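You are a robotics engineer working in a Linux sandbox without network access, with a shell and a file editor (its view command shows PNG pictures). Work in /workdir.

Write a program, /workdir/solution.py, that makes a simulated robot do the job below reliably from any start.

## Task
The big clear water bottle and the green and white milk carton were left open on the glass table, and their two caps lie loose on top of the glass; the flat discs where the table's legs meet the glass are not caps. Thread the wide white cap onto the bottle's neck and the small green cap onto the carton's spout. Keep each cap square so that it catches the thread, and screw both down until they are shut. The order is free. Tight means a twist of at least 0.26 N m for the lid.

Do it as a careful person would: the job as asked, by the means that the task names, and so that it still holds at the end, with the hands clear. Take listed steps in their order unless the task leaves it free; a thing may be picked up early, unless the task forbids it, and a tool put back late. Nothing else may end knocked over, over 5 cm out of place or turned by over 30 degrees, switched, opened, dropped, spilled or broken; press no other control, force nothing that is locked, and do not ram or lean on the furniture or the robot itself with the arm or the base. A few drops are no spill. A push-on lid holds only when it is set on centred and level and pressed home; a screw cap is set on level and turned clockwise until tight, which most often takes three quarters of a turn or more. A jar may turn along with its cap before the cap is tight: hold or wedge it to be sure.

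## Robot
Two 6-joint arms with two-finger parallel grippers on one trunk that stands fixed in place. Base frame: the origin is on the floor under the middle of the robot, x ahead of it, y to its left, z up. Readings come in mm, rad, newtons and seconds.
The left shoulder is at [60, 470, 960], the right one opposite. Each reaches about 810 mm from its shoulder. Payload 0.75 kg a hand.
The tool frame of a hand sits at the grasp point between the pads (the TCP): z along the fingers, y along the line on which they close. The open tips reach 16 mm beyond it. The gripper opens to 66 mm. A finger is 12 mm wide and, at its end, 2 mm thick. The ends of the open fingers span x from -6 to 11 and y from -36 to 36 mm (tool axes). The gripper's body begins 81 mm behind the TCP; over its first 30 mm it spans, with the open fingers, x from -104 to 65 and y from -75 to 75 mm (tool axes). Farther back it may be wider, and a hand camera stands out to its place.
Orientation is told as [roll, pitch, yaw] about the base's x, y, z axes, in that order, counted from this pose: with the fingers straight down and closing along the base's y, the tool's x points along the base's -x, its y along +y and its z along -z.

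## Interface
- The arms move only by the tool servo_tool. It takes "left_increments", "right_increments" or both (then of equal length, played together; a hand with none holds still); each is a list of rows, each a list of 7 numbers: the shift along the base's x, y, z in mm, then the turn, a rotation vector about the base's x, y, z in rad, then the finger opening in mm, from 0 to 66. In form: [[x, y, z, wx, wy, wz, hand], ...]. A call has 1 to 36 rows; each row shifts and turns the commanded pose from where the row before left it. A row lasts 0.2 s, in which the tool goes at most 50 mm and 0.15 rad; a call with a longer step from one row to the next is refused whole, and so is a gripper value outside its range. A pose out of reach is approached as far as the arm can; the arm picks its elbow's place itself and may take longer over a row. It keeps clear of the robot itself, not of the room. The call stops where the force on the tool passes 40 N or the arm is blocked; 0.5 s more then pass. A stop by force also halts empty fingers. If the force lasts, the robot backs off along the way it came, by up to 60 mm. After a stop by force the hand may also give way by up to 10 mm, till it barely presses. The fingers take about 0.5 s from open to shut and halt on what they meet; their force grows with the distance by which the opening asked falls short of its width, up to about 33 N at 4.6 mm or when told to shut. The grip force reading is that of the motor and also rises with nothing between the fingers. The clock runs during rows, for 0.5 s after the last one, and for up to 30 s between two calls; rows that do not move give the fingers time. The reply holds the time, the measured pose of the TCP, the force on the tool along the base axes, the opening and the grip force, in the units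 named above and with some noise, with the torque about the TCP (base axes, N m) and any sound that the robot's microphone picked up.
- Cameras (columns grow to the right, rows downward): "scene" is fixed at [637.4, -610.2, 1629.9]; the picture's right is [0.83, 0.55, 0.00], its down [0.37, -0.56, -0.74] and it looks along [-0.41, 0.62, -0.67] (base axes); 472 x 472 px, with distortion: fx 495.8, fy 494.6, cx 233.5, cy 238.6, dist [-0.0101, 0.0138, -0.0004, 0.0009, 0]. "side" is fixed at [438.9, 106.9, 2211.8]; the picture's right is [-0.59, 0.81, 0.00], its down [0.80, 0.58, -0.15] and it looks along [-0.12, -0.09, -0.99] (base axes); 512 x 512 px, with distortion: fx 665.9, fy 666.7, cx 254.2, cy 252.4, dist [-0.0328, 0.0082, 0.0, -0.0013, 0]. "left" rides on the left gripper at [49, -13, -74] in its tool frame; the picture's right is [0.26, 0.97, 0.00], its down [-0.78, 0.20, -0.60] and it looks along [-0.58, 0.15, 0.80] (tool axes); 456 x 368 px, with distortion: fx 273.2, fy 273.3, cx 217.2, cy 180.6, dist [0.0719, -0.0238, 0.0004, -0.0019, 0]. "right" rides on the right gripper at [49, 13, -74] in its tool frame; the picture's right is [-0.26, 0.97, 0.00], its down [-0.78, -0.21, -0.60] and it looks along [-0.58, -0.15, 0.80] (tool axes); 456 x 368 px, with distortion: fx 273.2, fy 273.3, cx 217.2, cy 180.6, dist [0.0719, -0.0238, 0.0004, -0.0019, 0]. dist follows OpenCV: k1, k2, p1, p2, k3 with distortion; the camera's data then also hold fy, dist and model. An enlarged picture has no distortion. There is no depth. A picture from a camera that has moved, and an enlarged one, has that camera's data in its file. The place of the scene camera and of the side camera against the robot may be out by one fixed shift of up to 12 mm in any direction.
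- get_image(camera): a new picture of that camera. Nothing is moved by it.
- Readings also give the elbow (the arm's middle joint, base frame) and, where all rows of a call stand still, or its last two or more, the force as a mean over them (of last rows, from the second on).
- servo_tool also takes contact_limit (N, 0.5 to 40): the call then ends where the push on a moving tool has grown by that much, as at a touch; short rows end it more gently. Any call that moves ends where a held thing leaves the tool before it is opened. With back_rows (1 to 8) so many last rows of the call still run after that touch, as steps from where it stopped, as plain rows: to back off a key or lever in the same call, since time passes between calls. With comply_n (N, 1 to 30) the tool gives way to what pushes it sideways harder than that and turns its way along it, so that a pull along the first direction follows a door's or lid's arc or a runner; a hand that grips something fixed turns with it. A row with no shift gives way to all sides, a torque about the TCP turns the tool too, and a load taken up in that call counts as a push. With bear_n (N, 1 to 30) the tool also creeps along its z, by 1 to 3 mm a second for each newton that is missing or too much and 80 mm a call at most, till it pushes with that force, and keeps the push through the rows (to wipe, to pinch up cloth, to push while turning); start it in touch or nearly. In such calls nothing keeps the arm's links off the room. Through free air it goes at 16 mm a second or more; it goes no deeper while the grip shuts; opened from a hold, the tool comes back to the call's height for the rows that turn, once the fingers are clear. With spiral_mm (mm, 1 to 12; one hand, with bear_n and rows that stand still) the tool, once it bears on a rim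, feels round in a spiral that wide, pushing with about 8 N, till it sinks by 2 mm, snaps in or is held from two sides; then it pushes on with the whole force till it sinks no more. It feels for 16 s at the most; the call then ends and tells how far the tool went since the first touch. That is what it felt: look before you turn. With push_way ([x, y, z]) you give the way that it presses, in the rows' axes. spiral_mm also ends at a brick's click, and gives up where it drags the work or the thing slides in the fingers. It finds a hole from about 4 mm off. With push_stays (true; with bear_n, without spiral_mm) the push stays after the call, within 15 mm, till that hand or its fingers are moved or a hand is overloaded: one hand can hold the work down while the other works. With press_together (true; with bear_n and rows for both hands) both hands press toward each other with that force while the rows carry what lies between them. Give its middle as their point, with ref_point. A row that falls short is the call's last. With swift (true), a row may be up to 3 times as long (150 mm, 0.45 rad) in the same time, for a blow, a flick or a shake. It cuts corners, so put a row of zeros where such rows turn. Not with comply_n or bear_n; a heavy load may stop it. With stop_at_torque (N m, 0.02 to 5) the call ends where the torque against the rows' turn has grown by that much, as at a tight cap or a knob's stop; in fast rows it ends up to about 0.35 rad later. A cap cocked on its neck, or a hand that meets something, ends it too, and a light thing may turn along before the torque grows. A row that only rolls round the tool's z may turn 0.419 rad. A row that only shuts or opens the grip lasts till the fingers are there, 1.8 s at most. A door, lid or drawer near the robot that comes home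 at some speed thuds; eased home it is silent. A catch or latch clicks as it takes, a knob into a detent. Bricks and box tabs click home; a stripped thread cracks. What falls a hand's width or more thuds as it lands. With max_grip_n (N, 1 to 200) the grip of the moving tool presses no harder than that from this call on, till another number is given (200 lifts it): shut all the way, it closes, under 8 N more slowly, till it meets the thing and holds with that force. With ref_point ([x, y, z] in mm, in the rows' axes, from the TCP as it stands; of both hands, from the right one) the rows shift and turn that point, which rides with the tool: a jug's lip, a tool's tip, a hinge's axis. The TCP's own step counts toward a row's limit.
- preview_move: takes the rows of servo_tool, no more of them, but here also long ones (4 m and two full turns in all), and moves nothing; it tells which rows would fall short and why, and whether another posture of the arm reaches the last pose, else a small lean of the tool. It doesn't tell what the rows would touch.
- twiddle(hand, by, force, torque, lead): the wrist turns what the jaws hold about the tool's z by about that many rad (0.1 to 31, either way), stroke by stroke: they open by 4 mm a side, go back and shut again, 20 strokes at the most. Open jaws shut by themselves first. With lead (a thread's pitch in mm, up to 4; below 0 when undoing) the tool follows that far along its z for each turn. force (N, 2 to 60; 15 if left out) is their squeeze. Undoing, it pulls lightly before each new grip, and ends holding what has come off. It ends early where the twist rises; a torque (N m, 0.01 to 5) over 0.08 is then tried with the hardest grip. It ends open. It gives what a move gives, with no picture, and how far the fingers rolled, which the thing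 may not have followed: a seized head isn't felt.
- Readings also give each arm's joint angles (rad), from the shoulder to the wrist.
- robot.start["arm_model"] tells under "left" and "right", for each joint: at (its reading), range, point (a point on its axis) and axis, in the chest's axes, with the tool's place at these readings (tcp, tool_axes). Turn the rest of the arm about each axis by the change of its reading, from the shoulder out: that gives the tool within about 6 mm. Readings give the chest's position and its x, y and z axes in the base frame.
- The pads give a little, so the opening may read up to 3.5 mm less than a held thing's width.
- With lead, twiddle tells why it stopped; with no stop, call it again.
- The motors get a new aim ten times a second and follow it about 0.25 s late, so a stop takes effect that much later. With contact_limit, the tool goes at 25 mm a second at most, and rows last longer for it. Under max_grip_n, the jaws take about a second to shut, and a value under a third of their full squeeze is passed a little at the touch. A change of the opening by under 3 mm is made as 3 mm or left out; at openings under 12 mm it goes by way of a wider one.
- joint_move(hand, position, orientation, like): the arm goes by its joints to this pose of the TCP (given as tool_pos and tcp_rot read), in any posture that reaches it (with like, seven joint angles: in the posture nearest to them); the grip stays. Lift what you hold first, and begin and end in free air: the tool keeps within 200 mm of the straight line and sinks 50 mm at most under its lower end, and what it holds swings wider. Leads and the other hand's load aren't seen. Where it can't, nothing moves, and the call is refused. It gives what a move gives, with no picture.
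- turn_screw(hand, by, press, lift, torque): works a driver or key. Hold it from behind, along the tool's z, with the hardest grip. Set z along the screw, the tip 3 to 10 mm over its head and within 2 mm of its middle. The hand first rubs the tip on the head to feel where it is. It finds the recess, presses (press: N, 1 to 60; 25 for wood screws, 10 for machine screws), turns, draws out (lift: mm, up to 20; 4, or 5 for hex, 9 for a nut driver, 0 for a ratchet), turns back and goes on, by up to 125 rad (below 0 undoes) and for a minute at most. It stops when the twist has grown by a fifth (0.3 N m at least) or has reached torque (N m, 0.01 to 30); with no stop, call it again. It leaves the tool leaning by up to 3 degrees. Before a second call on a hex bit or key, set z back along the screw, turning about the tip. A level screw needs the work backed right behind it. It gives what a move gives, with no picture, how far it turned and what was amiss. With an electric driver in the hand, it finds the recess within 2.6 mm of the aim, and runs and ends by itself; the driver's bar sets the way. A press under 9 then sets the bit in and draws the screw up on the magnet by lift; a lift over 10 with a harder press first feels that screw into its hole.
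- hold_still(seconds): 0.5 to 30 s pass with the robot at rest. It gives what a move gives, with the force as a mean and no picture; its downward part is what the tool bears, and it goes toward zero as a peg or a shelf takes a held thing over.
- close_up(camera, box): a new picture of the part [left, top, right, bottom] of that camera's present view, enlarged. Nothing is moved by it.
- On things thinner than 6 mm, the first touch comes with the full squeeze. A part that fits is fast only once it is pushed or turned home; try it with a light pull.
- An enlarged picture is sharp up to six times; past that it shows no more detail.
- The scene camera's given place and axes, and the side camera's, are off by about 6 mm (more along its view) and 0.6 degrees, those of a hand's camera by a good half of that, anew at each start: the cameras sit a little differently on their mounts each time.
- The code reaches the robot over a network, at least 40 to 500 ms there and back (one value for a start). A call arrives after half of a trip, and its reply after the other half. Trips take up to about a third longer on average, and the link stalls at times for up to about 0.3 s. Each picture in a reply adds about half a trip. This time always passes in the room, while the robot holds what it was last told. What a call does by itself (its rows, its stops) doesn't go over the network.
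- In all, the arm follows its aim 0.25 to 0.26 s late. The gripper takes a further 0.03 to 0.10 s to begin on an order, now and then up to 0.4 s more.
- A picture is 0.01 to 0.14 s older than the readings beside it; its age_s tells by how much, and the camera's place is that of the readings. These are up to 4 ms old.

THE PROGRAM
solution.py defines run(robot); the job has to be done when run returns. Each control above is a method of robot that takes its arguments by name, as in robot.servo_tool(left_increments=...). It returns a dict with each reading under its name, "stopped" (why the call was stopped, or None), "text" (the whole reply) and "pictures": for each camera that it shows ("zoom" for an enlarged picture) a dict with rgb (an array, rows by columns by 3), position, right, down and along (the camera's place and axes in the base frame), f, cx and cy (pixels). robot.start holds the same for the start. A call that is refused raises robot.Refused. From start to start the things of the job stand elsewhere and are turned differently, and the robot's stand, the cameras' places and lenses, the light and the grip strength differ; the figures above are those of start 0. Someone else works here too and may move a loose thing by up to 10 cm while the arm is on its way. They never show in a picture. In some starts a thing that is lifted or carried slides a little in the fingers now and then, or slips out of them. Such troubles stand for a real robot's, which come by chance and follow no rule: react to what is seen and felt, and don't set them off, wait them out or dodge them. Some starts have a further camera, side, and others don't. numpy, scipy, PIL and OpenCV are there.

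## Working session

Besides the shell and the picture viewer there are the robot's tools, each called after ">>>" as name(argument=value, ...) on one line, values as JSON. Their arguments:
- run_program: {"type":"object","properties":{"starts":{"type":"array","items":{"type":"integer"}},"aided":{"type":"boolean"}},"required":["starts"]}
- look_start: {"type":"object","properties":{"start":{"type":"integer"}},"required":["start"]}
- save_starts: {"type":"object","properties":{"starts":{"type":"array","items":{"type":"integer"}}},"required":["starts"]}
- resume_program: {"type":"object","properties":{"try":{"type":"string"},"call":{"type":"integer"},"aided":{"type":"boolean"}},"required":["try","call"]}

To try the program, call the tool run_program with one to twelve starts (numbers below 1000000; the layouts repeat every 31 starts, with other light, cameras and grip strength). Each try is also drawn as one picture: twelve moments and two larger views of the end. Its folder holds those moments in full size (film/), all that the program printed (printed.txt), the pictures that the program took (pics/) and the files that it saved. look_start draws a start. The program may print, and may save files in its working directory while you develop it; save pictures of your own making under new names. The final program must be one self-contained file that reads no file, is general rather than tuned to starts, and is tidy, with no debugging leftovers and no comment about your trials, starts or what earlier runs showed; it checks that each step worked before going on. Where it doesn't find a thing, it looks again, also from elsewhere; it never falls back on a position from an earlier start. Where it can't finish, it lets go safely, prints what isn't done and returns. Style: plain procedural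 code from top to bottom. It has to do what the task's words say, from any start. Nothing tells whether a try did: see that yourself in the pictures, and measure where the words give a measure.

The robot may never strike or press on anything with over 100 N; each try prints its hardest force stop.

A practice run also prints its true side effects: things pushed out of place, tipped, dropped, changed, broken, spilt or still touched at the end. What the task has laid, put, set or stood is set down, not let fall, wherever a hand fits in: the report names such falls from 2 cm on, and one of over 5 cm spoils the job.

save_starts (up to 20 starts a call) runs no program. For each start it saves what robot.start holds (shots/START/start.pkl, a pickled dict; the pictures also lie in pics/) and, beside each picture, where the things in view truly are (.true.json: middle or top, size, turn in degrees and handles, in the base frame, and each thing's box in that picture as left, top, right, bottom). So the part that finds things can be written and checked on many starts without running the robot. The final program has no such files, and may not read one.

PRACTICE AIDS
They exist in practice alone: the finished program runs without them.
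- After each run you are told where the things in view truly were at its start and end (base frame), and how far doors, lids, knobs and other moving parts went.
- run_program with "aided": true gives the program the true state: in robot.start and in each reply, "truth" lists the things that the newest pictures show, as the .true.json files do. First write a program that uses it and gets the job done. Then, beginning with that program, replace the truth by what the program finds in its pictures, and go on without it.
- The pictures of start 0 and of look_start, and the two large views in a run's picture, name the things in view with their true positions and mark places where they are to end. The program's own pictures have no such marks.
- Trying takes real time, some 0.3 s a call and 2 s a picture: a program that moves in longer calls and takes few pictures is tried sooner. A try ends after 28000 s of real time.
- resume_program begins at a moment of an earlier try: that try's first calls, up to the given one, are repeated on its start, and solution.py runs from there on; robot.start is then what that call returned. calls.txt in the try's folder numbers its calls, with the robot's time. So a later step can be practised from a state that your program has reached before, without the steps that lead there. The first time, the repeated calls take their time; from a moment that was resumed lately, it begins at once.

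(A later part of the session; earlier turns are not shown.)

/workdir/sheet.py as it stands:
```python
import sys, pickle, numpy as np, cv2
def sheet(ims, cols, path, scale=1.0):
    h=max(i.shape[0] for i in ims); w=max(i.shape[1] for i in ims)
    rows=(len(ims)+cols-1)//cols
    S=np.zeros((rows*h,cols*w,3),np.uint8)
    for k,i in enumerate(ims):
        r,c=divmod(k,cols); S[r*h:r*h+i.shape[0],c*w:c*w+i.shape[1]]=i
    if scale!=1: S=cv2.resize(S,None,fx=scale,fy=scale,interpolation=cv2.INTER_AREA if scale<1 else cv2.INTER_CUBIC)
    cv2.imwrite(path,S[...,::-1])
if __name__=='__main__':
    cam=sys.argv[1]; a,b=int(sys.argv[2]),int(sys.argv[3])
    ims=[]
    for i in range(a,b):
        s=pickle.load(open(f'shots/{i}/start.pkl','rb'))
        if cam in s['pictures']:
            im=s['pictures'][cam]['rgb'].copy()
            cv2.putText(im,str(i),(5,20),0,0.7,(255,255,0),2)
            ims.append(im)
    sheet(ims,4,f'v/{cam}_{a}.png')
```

```bash
cd /workdir && sed -n 1,22p runs/049_start74/dbg.txt | cut -c1-250; echo; sed -n '/^\[276/,/^\[310/p' runs/049_start80/dbg.txt | head -16| cut -c1-200; echo;  sed -n '/^\[341/,$p' runs/049_start80/dbg.txt | grep -v "plan_str\|LET_GO\|measure\|TURN_CAP" | cut -c1-200
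```

```text
[7|18] found [(array([536., 256., 983.]), [[298.0, 152.0]]), (array([ 440.,   50., 1011.]), [[320.0, -84.0]])] gc[290, 150, 755] y-90 t0 carton[525, 255, 866] y171 t0 bottle[430, 50, 894] y-90 t0
[7|18] plan left 10.0 250 15
[7|18] plan right -inf 0 0
[7|18] FAULT neck moved
[10|26] measure 983 NO [515.6 284.8 983.1] [  9.6 -26.2   0.4] m0.11 s1.00
[13|32] measure 983 NO [501.4 335.2 994.8] [-4.6 24.2 12.1] m0.14 s1.00
[16|39] measure 983 NO [504.5 302.6 975. ] [-1.5 -8.4 -7.7] m0.10 s1.00
[19|46] measure 983 NO [502.3 295.9 973.2] [ -3.7 -15.1  -9.5] m0.19 s1.00
[22|50] measure 983 NO [509.1 338.  956.8] [  3.1  27.  -25.9] m0.14 s1.00
[22|50] Attempt 1 at the green cap on the carton failed: the neck was not seen well enough
[24|54] LET_GO  [536.  256.  982.7] tw 0.00 rel 0 turned 0 along 0 gc[290, 150, 755] y-90 t0 carton[525, 255, 866] y171 t0
[33|76] found [(array([454.,  32., 983.]), [[300.0, 150.0]]), (array([ 442.,   50., 1011.]), [[322.0, -84.0]])] gc[290, 150, 755] y-90 t0 carton[525, 255, 866] y171 t0 bottle[430, 50, 894] y-90 t0
[33|76] plan left -inf 0 0
[33|76] plan right -inf 0 0
[33|76] Attempt 2 at the green cap on the carton failed: the neck was not seen well enough
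[35|84] LET_GO  [454.   32.  982.7] tw 0.00 rel 0 turned 0 along 0 gc[290, 150, 755] y-90 t0 carton[525, 255, 866] y171 t0
[45|111] found [(array([454.,  32., 983.]), [[300.0, 152.0]]), (array([ 442.,   50., 1011.]), [[320.0, -84.0]])] gc[290, 150, 755] y-90 t0 carton[525, 255, 866] y171 t0 bottle[430, 50, 894] y-90 t0
[45|111] plan left -inf 0 0
[45|111] plan right -inf 0 0
[45|111] Attempt 3 at the green cap on the carton failed: the neck was not seen well enough
[47|119] LET_GO  [454.   32.  982.7] tw 0.00 rel 0 turned 0 along 0 gc[290, 150, 755] y-90 t0 carton[525, 255, 866] y171 t0
[57|145] found [(array([452.,  34., 983.]), [[298.0, 152.0]]), (array([ 440.,   50., 1011.]), [[320.0, -84.0]])] gc[290, 150, 755] y-90 t0 carton[525, 255, 866] y171 t0 bottle[430, 50, 894] y-90 t0

[276|475] measure 778 NO
[279|478] measure 778 ok [ 308.  -178.9  778. ] [-2.   7.1 -0.2] m0.62 s1.00
[282|480] measure 778 ok [ 308.2 -178.6  777.5] [-0.2  0.2 -0.5] m0.59 s1.00
[295|495] held [-3.7 -1.6 -6.8] [-0.71  0.   -0.7 ] scale 1.005 fit [-0.   0.4  0.1] [0.  0.8] m0.51 43.5 32.0
[297|497] held [-3.7 -1.6 -6.8] [-0.71  0.   -0.7 ] scale 1.005 fit [-0.  -0.2  0.5] [-0.2 -1. ] m0.59 43.5 32.1
[297|497] FETCH_CAP  [ 445.6   49.7 1011.5] tw 0.00 rel 0 turned 0 along 0 wc[311, -182, 781] y-90 t0 bottle[448, 51, 894] y85 t0
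[297|497] FAULT slip the white cap on the bottle
[301|506] held [-2.8 -1.6 -6.7] [-0.71  0.   -0.7 ] scale 1.005 fit [-0.4 -0.   0.1] [-2.6 -0.5] m0.30 44.2 31.6
[301|506] measure 1011 NO
[301|506] Attempt 2 at the white cap on the bottle failed: the neck is not where it was
[307|523] LET_GO  [ 445.6   49.7 1011.5] tw 0.00 rel -4 turned 0 along 0 wc[316, -185, 764] y-86 t0 bottle[448, 51, 894] y85 t0
[316|546] found [(array([396., 208., 988.]), [[288.0, 46.0]]), (array([ 446.,   48., 1011.]), [[316.0, -192.0]])] gc[397, 209, 981] y-105 t0 carton[397, 209, 866] y-150 t0 wc[316, -185, 764] y-86 t0 b
[316|546] plan left -10.6 270 50
[316|546] plan right -3.4 100 50
[327|576] measure 1011 ok [ 442.9   54.3 1012.6] [-3.1  6.3  2. ] m0.73 s1.00
[330|580] measure 1011 ok [ 446.6   52.9 1011. ] [ 1.9 -0.5  0.1] m0.61 s1.00

[353|613] held [-9.3 -0.6 -4.9] [-0.77  0.   -0.64] scale 1.000 fit [0. 0. 0.] [ 0.1 -0.5] m0.87 43.8 32.3
[355|614] held [-9.3 -0.6 -4.9] [-0.77  0.   -0.64] scale 1.000 fit [-0.   0.1 -0.3] [-0.3  0.3] m0.84 43.8 31.4
[355|614] FETCH_CAP  [ 441.8   54.2 1010.9] tw 0.00 rel -4 turned 0 along 0 wc[318, -185, 781] y-86 t1 bottle[448, 51, 894] y85 t0
[357|619] held [-9.3 -0.6 -4.9] [-0.77  0.   -0.64] scale 1.000 fit [-0.3 -0.8 -0.5] [ 0.9 -0.2] m0.73 43.5 30.9
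[361|625]   move [ -4.7 -10.3  28.1] wc[443, 43, 1058] y-115 t15 bottle[448, 51, 894] y85 t0
[364|629]   move [-0.6 -3.9 15.7] wc[447, 49, 1045] y-116 t14 bottle[448, 51, 894] y85 t0
[366|634] SEATED rel 0 turned 0 along 0 wc[448, 52, 1030] y-115 t0 bottle[448, 52, 894] y85 t0
[367|637]   step 26/25 press 6 [ 443.7   52.6 1045.7] [ -6. -14.   4.] e0.97 tw -0.19 strain 0 rel 21 turned 26 along 0 wc[447, 49, 1031] y-141 t0 bottle[447, 48, 894] y80 t0
[368|639]   step 24/24 press 6 [ 443.    58.5 1046.1] [-10. -22.  -2.] e0.68 tw -0.10 strain 0 rel 40 turned 50 along 0 wc[446, 56, 1031] y-165 t1 bottle[445, 54, 895] y75 t1
[385|662] settle False 8 [ 0.98 -0.62 -0.84] [-0.58  0.31 -0.14]
[386|664] REGRIP  [ 441.8   58.3 1044.3] tw 0.00 rel 38 turned 50 along 0 wc[445, 52, 1030] y-163 t0 bottle[444, 51, 894] y75 t0
[387|667]   step 30/30 press 6 [ 443.    58.5 1043.6] [ -9. -15.   8.] e1.03 tw -0.03 strain 0 rel 67 turned 80 along 0 wc[444, 53, 1030] y167 t0 bottle[444, 53, 894] y74 t0
[388|669]   step 31/30 press 6 [ 444.2   56.7 1043.5] [ -9. -24.   0.] e0.59 tw -0.16 strain 0 rel 98 turned 111 along 0 wc[444, 53, 1029] y136 t0 bottle[444, 53, 894] y74 t0
[399|688] REGRIP  [ 439.5   56.5 1044.1] tw 0.00 rel 98 turned 111 along 0 wc[444, 53, 1029] y136 t0 bottle[444, 53, 894] y74 t0
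[400|690]   step 31/30 press 6 [ 439.8   56.5 1043.8] [ -7. -17.   4.] e1.03 tw -0.06 strain 0 rel 128 turned 142 along 0 wc[444, 53, 1029] y105 t0 bottle[444, 53, 894] y73 t0
[401|693]   step 30/29 press 6 [ 439.4   58.5 1043.4] [-10. -23.   2.] e0.59 tw -0.09 strain 0 rel 155 turned 171 along 0 wc[443, 55, 1029] y76 t0 bottle[443, 55, 894] y71 t0
[417|716] settle False 8 [0.55 1.57 2.04] [ 1.41 -0.15  0.55]
[422|721] REGRIP  [ 438.6   59.  1043.5] tw 0.00 rel 155 turned 171 along 0 wc[443, 55, 1029] y76 t0 bottle[443, 55, 894] y71 t0
[423|724]   step 33/32 press 6 [ 435.6   60.5 1043.3] [-10. -19.   1.] e1.05 tw -0.11 strain 0 rel 181 turned 204 along 0 wc[440, 57, 1029] y43 t0 bottle[440, 56, 894] y64 t0
[424|727]   step 32/32 press 6 [ 437.1   62.5 1043.3] [-10. -24.  -0.] e0.60 tw -0.11 strain 0 rel 210 turned 237 along 0 wc[441, 59, 1029] y11 t1 bottle[440, 59, 894] y61 t0
[439|749] REGRIP  [ 434.7   61.2 1042.7] tw 0.00 rel 210 turned 237 along 0 wc[440, 58, 1028] y11 t0 bottle[440, 58, 894] y61 t0
[440|750]   step 0/0 press 11 [ 434.9   61.3 1042.6] [-1. -1. 20.] e1.09 tw -0.06 strain 0 rel 210 turned 237 along 0 wc[440, 58, 1028] y11 t0 bottle[440, 58, 894] y61 t0
[441|752]   step 0/0 press 22 [ 435.2   61.3 1042.3] [-0. -1. 28.] e1.09 tw -0.23 strain 0 rel 210 turned 237 along 0 wc[440, 58, 1028] y11 t0 bottle[440, 58, 894] y61 t0
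[442|754]   step 19/18 press 22 [ 434.6   60.9 1042.6] [ -6. -14.  19.] e1.09 tw -0.03 strain 0 rel 229 turned 255 along 0 wc[439, 58, 1028] y-8 t0 bottle[439, 58, 894] y61 t0
[443|755]   step 7/7 press 22 [ 435.2   60.9 1042.1] [ -9. -20.  19.] e1.04 tw -0.02 strain 0 rel 236 turned 262 along 0 wc[440, 58, 1028] y-15 t0 bottle[440, 58, 894] y61 t0
[444|756]   step 7/7 press 22 [ 435.2   60.7 1042.2] [ -8. -19.  18.] e0.98 tw 0.00 strain 0 rel 243 turned 270 along 0 wc[440, 58, 1028] y-22 t0 bottle[440, 58, 894] y61 t0
[445|758]   step 7/7 press 22 [ 434.7   61.7 1042.2] [ -9. -22.  20.] e0.89 tw 0.13 strain 0 rel 250 turned 277 along 0 wc[439, 59, 1028] y-30 t0 bottle[439, 59, 894] y60 t0
[446|759]   step 7/7 press 22 [ 434.8   62.5 1042.2] [ -9. -23.  16.] e0.77 tw 0.21 strain 0 rel 256 turned 284 along 0 wc[439, 60, 1028] y-37 t0 bottle[439, 60, 894] y59 t0
[447|760]   step 6/6 press 22 [ 434.6   62.4 1042.3] [ -7. -23.  17.] e0.66 tw 0.36 strain 0 rel 261 turned 289 along 0 wc[439, 60, 1028] y-42 t0 bottle[439, 60, 894] y59 t0
[447|760] WRING  [ 434.6   62.4 1042.7] tw 0.36 rel 261 turned 289 along 0 wc[439, 60, 1028] y-42 t0 bottle[439, 60, 894] y59 t0
[461|782] REGRIP  [ 434.6   64.1 1042. ] tw 0.36 rel 261 turned 289 along 0 wc[439, 61, 1028] y-43 t0 bottle[439, 61, 894] y58 t0
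[462|783]   step 0/0 press 11 [ 434.3   64.2 1041.9] [ -8. -11.  12.] e1.08 tw -0.12 strain 0 rel 261 turned 289 along 0 wc[439, 61, 1028] y-43 t0 bottle[439, 61, 894] y58 t0
[463|785]   step 0/0 press 22 [ 434.7   64.1 1041.9] [-11. -14.  24.] e1.08 tw 0.10 strain 0 rel 261 turned 289 along 0 wc[439, 61, 1028] y-43 t0 bottle[439, 61, 894] y58 t0
[464|786]   step 7/7 press 22 [ 434.8   64.  1041.8] [11. 14. 19.] e1.10 tw 0.07 strain 0 rel 263 turned 296 along 0 wc[439, 61, 1028] y-50 t0 bottle[439, 61, 894] y53 t0
[465|788]   step 7/7 press 22 [ 435.1   62.4 1041.6] [ -7. -18.  21.] e1.10 tw 0.35 strain 0 rel 268 turned 304 along 0 wc[439, 59, 1027] y-57 t0 bottle[439, 59, 894] y51 t0
[466|789]   step 7/7 press 22 [ 435.    64.9 1041.9] [ -6. -10.  23.] e1.04 tw 0.28 strain 0 rel 269 turned 311 along 0 wc[439, 62, 1027] y-64 t0 bottle[439, 62, 894] y45 t0
[467|790]   step 7/7 press 22 [ 434.7   65.2 1041.8] [ -8. -19.  18.] e1.00 tw 0.47 strain 7 rel 271 turned 307 along 10 wc[438, 62, 1027] y-71 t0 bottle[439, 62, 894] y40 t0
[468|792]   step 7/7 press 22 [ 433.6   64.9 1041.7] [ -7. -20.  19.] e0.93 tw 0.49 strain 14 rel 271 turned 304 along 21 wc[437, 62, 1027] y-78 t0 bottle[437, 62, 894] y33 t0
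[469|793]   step 7/7 press 22 [ 433.7   65.4 1041.9] [ -8. -21.  18.] e0.83 tw 0.49 strain 21 rel 270 turned 300 along 31 wc[437, 63, 1027] y-84 t0 bottle[437, 63, 894] y26 t0
[470|794]   step 7/7 press 22 [ 434.6   65.8 1041.9] [ -9. -24.  18.] e0.69 tw 0.57 strain 28 rel 270 turned 297 along 42 wc[438, 63, 1027] y-91 t0 bottle[438, 63, 894] y19 t0
[471|795]   step 3/4 press 22 [ 435.2   64.9 1042. ] [ -7. -24.  18.] e0.61 tw 0.51 strain 31 rel 270 turned 295 along 47 wc[438, 62, 1027] y-94 t0 bottle[438, 62, 894] y16 t0
[471|795] WRING  [ 435.2   64.9 1042. ] tw 0.57 rel 270 turned 295 along 47 wc[438, 62, 1027] y-94 t0 bottle[438, 62, 894] y16 t0
[472|797]   step 0/0 press 2 [ 436.2   64.5 1042.4] [-10. -19.  -8.] e0.59 tw -0.50 strain 31 rel 271 turned 295 along 47 wc[440, 61, 1028] y-95 t0 bottle[439, 62, 894] y16 t0
[473|799]   step -23/-24 press 2 [ 440.1   64.6 1041.9] [10. 24.  1.] e0.97 tw -0.83 strain 31 rel 270 turned 295 along 24 wc[444, 61, 1027] y-72 t0 bottle[444, 61, 894] y38 t0
[474|801]   step -24/-24 press 2 [ 431.    66.7 1042.1] [ 8. 14.  3.] e1.09 tw -0.36 strain 31 rel 270 turned 295 along -0 wc[436, 63, 1027] y-47 t0 bottle[436, 63, 894] y63 t0
[477|805] LEAVE_AS_FOUND  [ 432.7   67.2 1041.9] tw 0.57 rel 270 turned 295 along -0 wc[436, 63, 1027] y-47 t0 bottle[436, 63, 894] y63 t0
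[478|810] Done: the green cap on the carton is shut, with a twist of 0.32 N m.
[478|810] Done: the white cap on the bottle is shut, with a twist of 0.57 N m.
```

```bash
cd /workdir && sed -n '/^\[337/,$p' runs/049_start64/dbg.txt | grep -v "LET_GO\|measure\|TURN_CAP" | cut -c1-200;  sed -n '/^\[19[0-9]/,/^\[24[0-9].*LEAVE/p' runs/049_start64/dbg.txt | grep step | tail -12| cut -c1-200
```

```text
[345|615] held [-4.3 -0.4 -6.1] [-0.5  -0.01 -0.87] scale 1.000 fit [ 0. -0. -0.] [ 0. -0.] m0.73 44.6 27.0
[347|617] held [-4.3 -0.4 -6.1] [-0.5  -0.01 -0.87] scale 1.000 fit [ 0.  -0.  -0.1] [-0.  -0.7] m0.66 44.6 26.7
[347|617] FETCH_CAP  [ 434.3   53.2 1011.7] tw 0.00 rel 0 turned 0 along 0 wc[310, -83, 777] y-90 t0 bottle[430, 50, 894] y-90 t0
[349|621] held [-4.3 -0.4 -6.1] [-0.5  -0.01 -0.87] scale 1.000 fit [-0.  0.  0.] [-1. -0.] m0.67 44.6 27.3
[354|628]   move [-9.   4.3 22.9] wc[425, 53, 1054] y-69 t15 bottle[430, 50, 894] y-90 t0
[357|633]   move [-5.   2.3 19.2] wc[428, 51, 1050] y-69 t15 bottle[431, 49, 894] y-90 t0
[359|637] SEATED rel 0 turned 0 along 0 wc[432, 49, 1031] y-68 t0 bottle[431, 49, 894] y-90 t0
[360|640]   step 35/35 press 6 [ 439.9   53.9 1045.6] [-16.  15.  -4.] e0.99 tw -0.05 strain 0 rel 30 turned 35 along 0 wc[436, 51, 1031] y-103 t1 bottle[434, 52, 895] y-95 t1
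[361|643]   step 35/35 press 6 [ 438.5   54.3 1045. ] [-18.  15.  -1.] e0.74 tw -0.07 strain 0 rel 64 turned 70 along 0 wc[434, 51, 1030] y-138 t1 bottle[433, 52, 895] y-96 t1
[361|643] plan_strokes [ -13. -113.   35.]
[370|660] REGRIP  [ 435.    55.7 1045.5] tw 0.00 rel 64 turned 70 along 0 wc[433, 53, 1030] y-138 t0 bottle[433, 53, 894] y-96 t0
[371|663]   step 33/33 press 6 [ 437.1   57.5 1045. ] [ 14. -14.   4.] e1.16 tw -0.03 strain 0 rel 96 turned 103 along 0 wc[434, 53, 1029] y-172 t0 bottle[434, 53, 894] y-98 t0
[372|666]   step 33/33 press 6 [ 439.2   58.  1044.7] [-12.  11.   3.] e1.04 tw -0.06 strain 0 rel 127 turned 137 along 0 wc[435, 53, 1029] y155 t0 bottle[435, 53, 894] y-100 t0
[373|669]   step 32/33 press 6 [ 439.2   57.6 1044.3] [-17.  13.   0.] e0.65 tw -0.04 strain 0 rel 159 turned 169 along 0 wc[433, 53, 1029] y122 t0 bottle[434, 52, 894] y-101 t0
[373|669] plan_strokes [ -12. -112.   35.]
[389|693] settle False 8 [ 0.69  0.64 -0.25] [ 0.16 -0.67  1.06]
[390|695] REGRIP  [ 437.5   54.5 1044.4] tw 0.00 rel 159 turned 169 along 0 wc[434, 52, 1029] y122 t0 bottle[434, 52, 894] y-101 t0
[391|698]   step 36/35 press 6 [ 438.7   55.7 1043.9] [ 13. -15.   5.] e1.18 tw -0.05 strain 0 rel 194 turned 205 along 0 wc[435, 52, 1028] y86 t0 bottle[435, 52, 894] y-102 t0
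[392|700]   step 34/35 press 6 [ 439.5   55.8 1043.2] [-14.  12.   6.] e1.04 tw -0.04 strain 0 rel 229 turned 240 along 0 wc[435, 52, 1028] y51 t0 bottle[435, 52, 894] y-102 t0
[392|700] plan_strokes [ -13. -113.   35.]
[406|722] REGRIP  [ 438.6   55.  1043.4] tw 0.00 rel 229 turned 240 along 0 wc[435, 52, 1028] y51 t0 bottle[435, 52, 894] y-102 t0
[407|723]   step 0/0 press 11 [ 438.8   54.9 1043.3] [-3.  2. 18.] e1.15 tw -0.07 strain 0 rel 229 turned 240 along 0 wc[435, 52, 1028] y51 t0 bottle[435, 52, 894] y-102 t0
[408|724]   step -0/0 press 22 [ 438.8   54.8 1043.3] [-12.  17.  20.] e1.15 tw -0.19 strain 0 rel 229 turned 240 along 0 wc[435, 52, 1028] y51 t0 bottle[435, 52, 894] y-102 t0
[409|726]   step 16/15 press 22 [ 437.6   55.5 1042.9] [ 1. -4. 12.] e1.16 tw 0.01 strain 0 rel 243 turned 255 along 0 wc[433, 52, 1028] y35 t0 bottle[433, 52, 894] y-104 t0
[410|728]   step 7/7 press 22 [ 437.4   54.9 1042.5] [-16.  12.  21.] e1.14 tw 0.11 strain 0 rel 249 turned 262 along 0 wc[433, 52, 1028] y28 t0 bottle[433, 52, 894] y-105 t0
[411|729]   step 7/7 press 22 [ 438.3   55.2 1042.6] [-15.  11.  20.] e1.11 tw 0.07 strain 0 rel 255 turned 269 along 0 wc[434, 52, 1028] y21 t0 bottle[434, 52, 894] y-106 t0
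[412|730]   step 7/7 press 22 [ 440.1   55.5 1042.4] [-18.  13.  16.] e1.07 tw 0.35 strain 0 rel 259 turned 276 along 0 wc[435, 52, 1028] y15 t0 bottle[435, 52, 894] y-108 t0
[413|732]   step 7/7 press 22 [ 440.9   55.4 1042.3] [-7.  4. 20.] e1.01 tw 0.29 strain 0 rel 264 turned 282 along 0 wc[436, 52, 1028] y9 t0 bottle[436, 52, 894] y-109 t0
[414|733]   step 6/7 press 22 [ 440.9   55.5 1042.2] [-14.  10.  17.] e0.96 tw 0.35 strain 0 rel 270 turned 288 along 0 wc[436, 52, 1027] y3 t0 bottle[436, 52, 894] y-109 t0
[415|734]   step 6/7 press 22 [ 439.7   55.3 1041.5] [-17.  11.  16.] e0.90 tw 0.54 strain 6 rel 271 turned 285 along 9 wc[435, 52, 1027] y-2 t0 bottle[435, 52, 894] y-113 t0
[416|736]   step 7/7 press 22 [ 439.2   55.3 1039.7] [-18.  10.  15.] e0.83 tw 0.36 strain 6 rel 271 turned 292 along 9 wc[434, 52, 1027] y-3 t0 bottle[434, 52, 894] y-114 t0
[416|736] WRING  [ 439.2   55.3 1043.4] tw 0.54 rel 271 turned 292 along 9 wc[434, 52, 1027] y-3 t0 bottle[434, 52, 894] y-114 t0
[416|736] plan_strokes [ -13. -113.   35.]
[429|757] REGRIP  [ 437.4   55.2 1043.3] tw 0.54 rel 271 turned 292 along 9 wc[434, 52, 1027] y-3 t0 bottle[434, 52, 894] y-114 t0
[430|758]   step -0/0 press 11 [ 437.9   55.3 1043.2] [-11.  15.   9.] e1.15 tw -0.36 strain 6 rel 271 turned 292 along 9 wc[434, 52, 1027] y-3 t0 bottle[434, 52, 894] y-114 t0
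[431|760]   step 0/0 press 22 [ 438.5   54.6 1043.3] [ 3. -3. 36.] e1.15 tw -0.09 strain 6 rel 271 turned 292 along 9 wc[435, 51, 1028] y-3 t0 bottle[434, 52, 894] y-114 t0
[432|761]   step 7/7 press 22 [ 438.9   56.  1042.7] [  8. -10.  12.] e1.15 tw 0.28 strain 6 rel 271 turned 299 along 9 wc[435, 52, 1027] y-9 t0 bottle[435, 52, 894] y-120 t0
[433|763]   step 6/7 press 22 [ 439.9   55.8 1040.7] [ 6. -6. 35.] e1.17 tw 0.27 strain 6 rel 271 turned 305 along 9 wc[436, 52, 1027] y-11 t0 bottle[436, 52, 894] y-122 t0
[434|764]   step 6/7 press 22 [ 438.6   55.6 1039.5] [-14.  12.  16.] e1.15 tw 0.44 strain 12 rel 271 turned 302 along 19 wc[434, 52, 1027] y-14 t0 bottle[434, 52, 894] y-125 t0
[434|764] WRING  [ 438.6   55.6 1043.3] tw 0.54 rel 271 turned 302 along 19 wc[434, 52, 1027] y-14 t0 bottle[434, 52, 894] y-125 t0
[434|764] plan_strokes [ -13. -113.   35.]
[445|782] REGRIP  [ 437.5   55.4 1042.8] tw 0.54 rel 271 turned 302 along 19 wc[434, 52, 1028] y-14 t0 bottle[434, 52, 894] y-125 t0
[446|783]   step -0/0 press 11 [ 437.9   54.9 1043. ] [ 3. -1. 18.] e1.16 tw -0.12 strain 12 rel 271 turned 302 along 19 wc[434, 52, 1028] y-14 t0 bottle[434, 52, 894] y-125 t0
[447|784]   step -0/0 press 22 [ 438.    55.  1042.8] [ 2. -2. 32.] e1.16 tw -0.29 strain 12 rel 270 turned 302 along 19 wc[434, 52, 1027] y-13 t0 bottle[434, 52, 894] y-125 t0
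[448|785]   step 6/7 press 22 [ 440.4   56.1 1042. ] [-4.  2. 22.] e1.16 tw 0.53 strain 18 rel 271 turned 299 along 28 wc[436, 53, 1027] y-19 t0 bottle[436, 52, 894] y-130 t0
[449|787]   step 7/7 press 22 [ 435.3   53.8 1042.5] [ 11. -13.  23.] e1.18 tw 0.03 strain 18 rel 271 turned 306 along 28 wc[431, 50, 1028] y-26 t0 bottle[432, 49, 894] y-137 t0
[450|788]   step 7/7 press 22 [ 434.5   53.4 1041.9] [-18.  12.  16.] e1.15 tw 0.31 strain 18 rel 271 turned 313 along 28 wc[430, 50, 1027] y-33 t0 bottle[430, 50, 894] y-144 t0
[451|790]   step 7/7 press 22 [ 437.1   56.4 1041.8] [-18.  12.  17.] e1.14 tw 0.40 strain 25 rel 271 turned 310 along 38 wc[432, 53, 1027] y-39 t0 bottle[432, 53, 894] y-150 t0
[452|791]   step 6/7 press 22 [ 439.2   56.9 1041.8] [-15.  11.  15.] e1.10 tw 0.54 strain 31 rel 271 turned 307 along 46 wc[434, 53, 1027] y-45 t0 bottle[434, 53, 894] y-156 t0
[452|791] WRING  [ 439.2   56.9 1042.8] tw 0.54 rel 271 turned 307 along 46 wc[434, 53, 1027] y-45 t0 bottle[434, 53, 894] y-156 t0
[452|791] plan_strokes [ -12. -112.   35.]
[453|793]   step 1/0 press 2 [ 438.5   55.9 1042.4] [-10.  11.  -6.] e1.08 tw -0.20 strain 31 rel 271 turned 307 along 46 wc[434, 52, 1028] y-46 t0 bottle[434, 53, 894] y-157 t0
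[454|795]   step -23/-23 press 2 [ 437.1   55.  1042.2] [ 14. -14.   5.] e1.17 tw -0.39 strain 31 rel 271 turned 307 along 23 wc[433, 52, 1027] y-23 t0 bottle[433, 52, 894] y-134 t0
[455|797]   step -23/-23 press 2 [ 435.6   53.8 1042. ] [-11.  15.   1.] e1.12 tw -0.49 strain 31 rel 270 turned 307 along -0 wc[432, 51, 1027] y1 t0 bottle[432, 51, 894] y-111 t0
[458|801] LEAVE_AS_FOUND  [ 435.    53.6 1042.9] tw 0.54 rel 270 turned 307 along -0 wc[432, 51, 1027] y1 t0 bottle[432, 51, 894] y-111 t0
[459|806] Done: the green cap on the carton is shut, with a twist of 0.29 N m.
[459|806] Done: the white cap on the bottle is shut, with a twist of 0.54 N m.
[208|388]   step 33/33 press 6 [388.9 201.8 985.4] [-11.   9.  -0.] e1.28 tw -0.02 strain 0 rel 237 turned 239 along 4 gc[384, 200, 981] y10 t0 carton[384, 200, 867] y11 t0
[218|403]   step 0/0 press 11 [387.9 202.3 987.8] [-6.  5. 11.] e1.28 tw -0.11 strain 0 rel 237 turned 239 along 4 gc[384, 201, 981] y10 t0 carton[384, 201, 866] y11 t0
[219|404]   step -0/0 press 22 [388.1 202.4 987.8] [-5.  1. 27.] e1.28 tw -0.04 strain 0 rel 237 turned 239 along 4 gc[384, 201, 981] y10 t0 carton[384, 201, 866] y11 t0
[221|406]   step 15/16 press 22 [388.1 202.5 987.6] [-7.  4. 24.] e1.28 tw 0.10 strain 0 rel 252 turned 255 along 4 gc[384, 201, 981] y-5 t0 carton[384, 201, 866] y11 t0
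[223|408]   step 6/7 press 22 [388.2 202.2 987.6] [-10.   8.  20.] e1.28 tw 0.17 strain 0 rel 258 turned 261 along 4 gc[384, 200, 981] y-12 t0 carton[384, 200, 867] y10 t0
[225|409]   step 6/7 press 22 [388.9 203.  987.2] [-9.  6. 22.] e1.28 tw 0.23 strain 6 rel 263 turned 266 along 5 gc[385, 201, 981] y-18 t0 carton[385, 201, 866] y9 t0
[227|411]   step 6/7 press 22 [388.9 202.9 987.2] [-4.  4. 24.] e1.28 tw 0.28 strain 13 rel 268 turned 271 along 7 gc[385, 201, 981] y-24 t0 carton[385, 201, 866] y8 t0
[229|412]   step 6/7 press 22 [388.6 202.1 987.3] [-12.   9.  17.] e1.28 tw 0.26 strain 19 rel 268 turned 271 along 13 gc[384, 200, 981] y-30 t0 carton[384, 200, 866] y2 t0
[231|414]   step 6/7 press 22 [387.9 201.3 987.2] [-3.  3. 26.] e1.28 tw 0.29 strain 25 rel 268 turned 271 along 19 gc[384, 199, 981] y-36 t0 carton[384, 199, 866] y-4 t0
[233|416]   step 6/7 press 22 [388.4 201.6 986.9] [-9.  6. 19.] e1.28 tw 0.26 strain 32 rel 268 turned 272 along 24 gc[384, 199, 981] y-41 t0 carton[384, 199, 866] y-9 t0
[234|417]   step 0/0 press 2 [388.4 201.6 987.1] [-5.  1. -1.] e1.27 tw -0.04 strain 32 rel 268 turned 272 along 24 gc[385, 199, 981] y-41 t0 carton[384, 199, 867] y-9 t0
[236|419]   step -23/-24 press 2 [387.2 198.6 986.9] [-9.  8.  1.] e1.27 tw -0.21 strain 32 rel 267 turned 272 along 1 gc[383, 197, 981] y-18 t0 carton[383, 197, 866] y13 t0
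```

```bash
cd /workdir && ls && wc -l core.py src/*.py && cat build.sh && cat dev_solution.py | head -80
```

```text
__pycache__
att.pkl
attfit.py
attfit2.py
ba.py
build.sh
cal0.py
calls.py
comp.py
comp2.py
comp3.py
core.py
core33.py
core35.py
core36.py
core39.py
core42.py
core43.py
core45.py
core47.py
core48.py
core49.py
cover.py
cover2.py
det.py
dev.py
dev_solution.py
e1.py
e2.py
e3.py
ed.py
err20.pkl
err26.pkl
fitsio.py
fm.py
ft.py
geo.py
geo2.py
grab.py
hooks.py
jerr.py
jtau.py
keep.pkl
kin.py
layouts.py
lines.py
old
pics
pics.py
plan0.py
plan1.py
plays.py
ps.py
rep.py
runs
sc.pkl
sc1.py
sc2.py
seq.py
sh.pkl
sh2.pkl
sheet.py
shots
show.py
solution.py
src
start0
stops.py
t.png
t1.png
t_c.py
t_c2.py
t_cap.py
t_cap2.py
t_desc.py
t_geo.py
t_h3.py
t_h4.py
t_hang.py
t_hang2.py
t_held.py
t_held2.py
t_meas.py
t_plan.py
t_sq.py
t_sq2.py
t_tare.py
t_tw.py
tab.py
tap.py
tq.py
v
walk.py
wk.py
wk2.py
wk3.py
zs.py
  1262 core.py
    92 src/0_head.py
   123 src/1_geometry.py
   234 src/2_vision.py
    76 src/3_calibration.py
   130 src/4_motion.py
    99 src/5_looking.py
    81 src/6_plan.py
   160 src/7_caps.py
   186 src/8_screw.py
    81 src/9_run.py
  2524 total
#!/bin/bash
cd /workdir; cat src/[0-9]_*.py > core.py
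import sys; sys.path.insert(0,'/workdir')
from tap import *
import core as C
from hooks import hook
from sheet import sheet
def run(robot):
    R=Tap(robot); shots=[]; hook(R,False,shots)
    try: C.run(R)
    finally: R.save(); pickle.dump(R.fits,open('fits.pkl','wb')); sheet([s[1] for s in shots],8,'fits.png')
```

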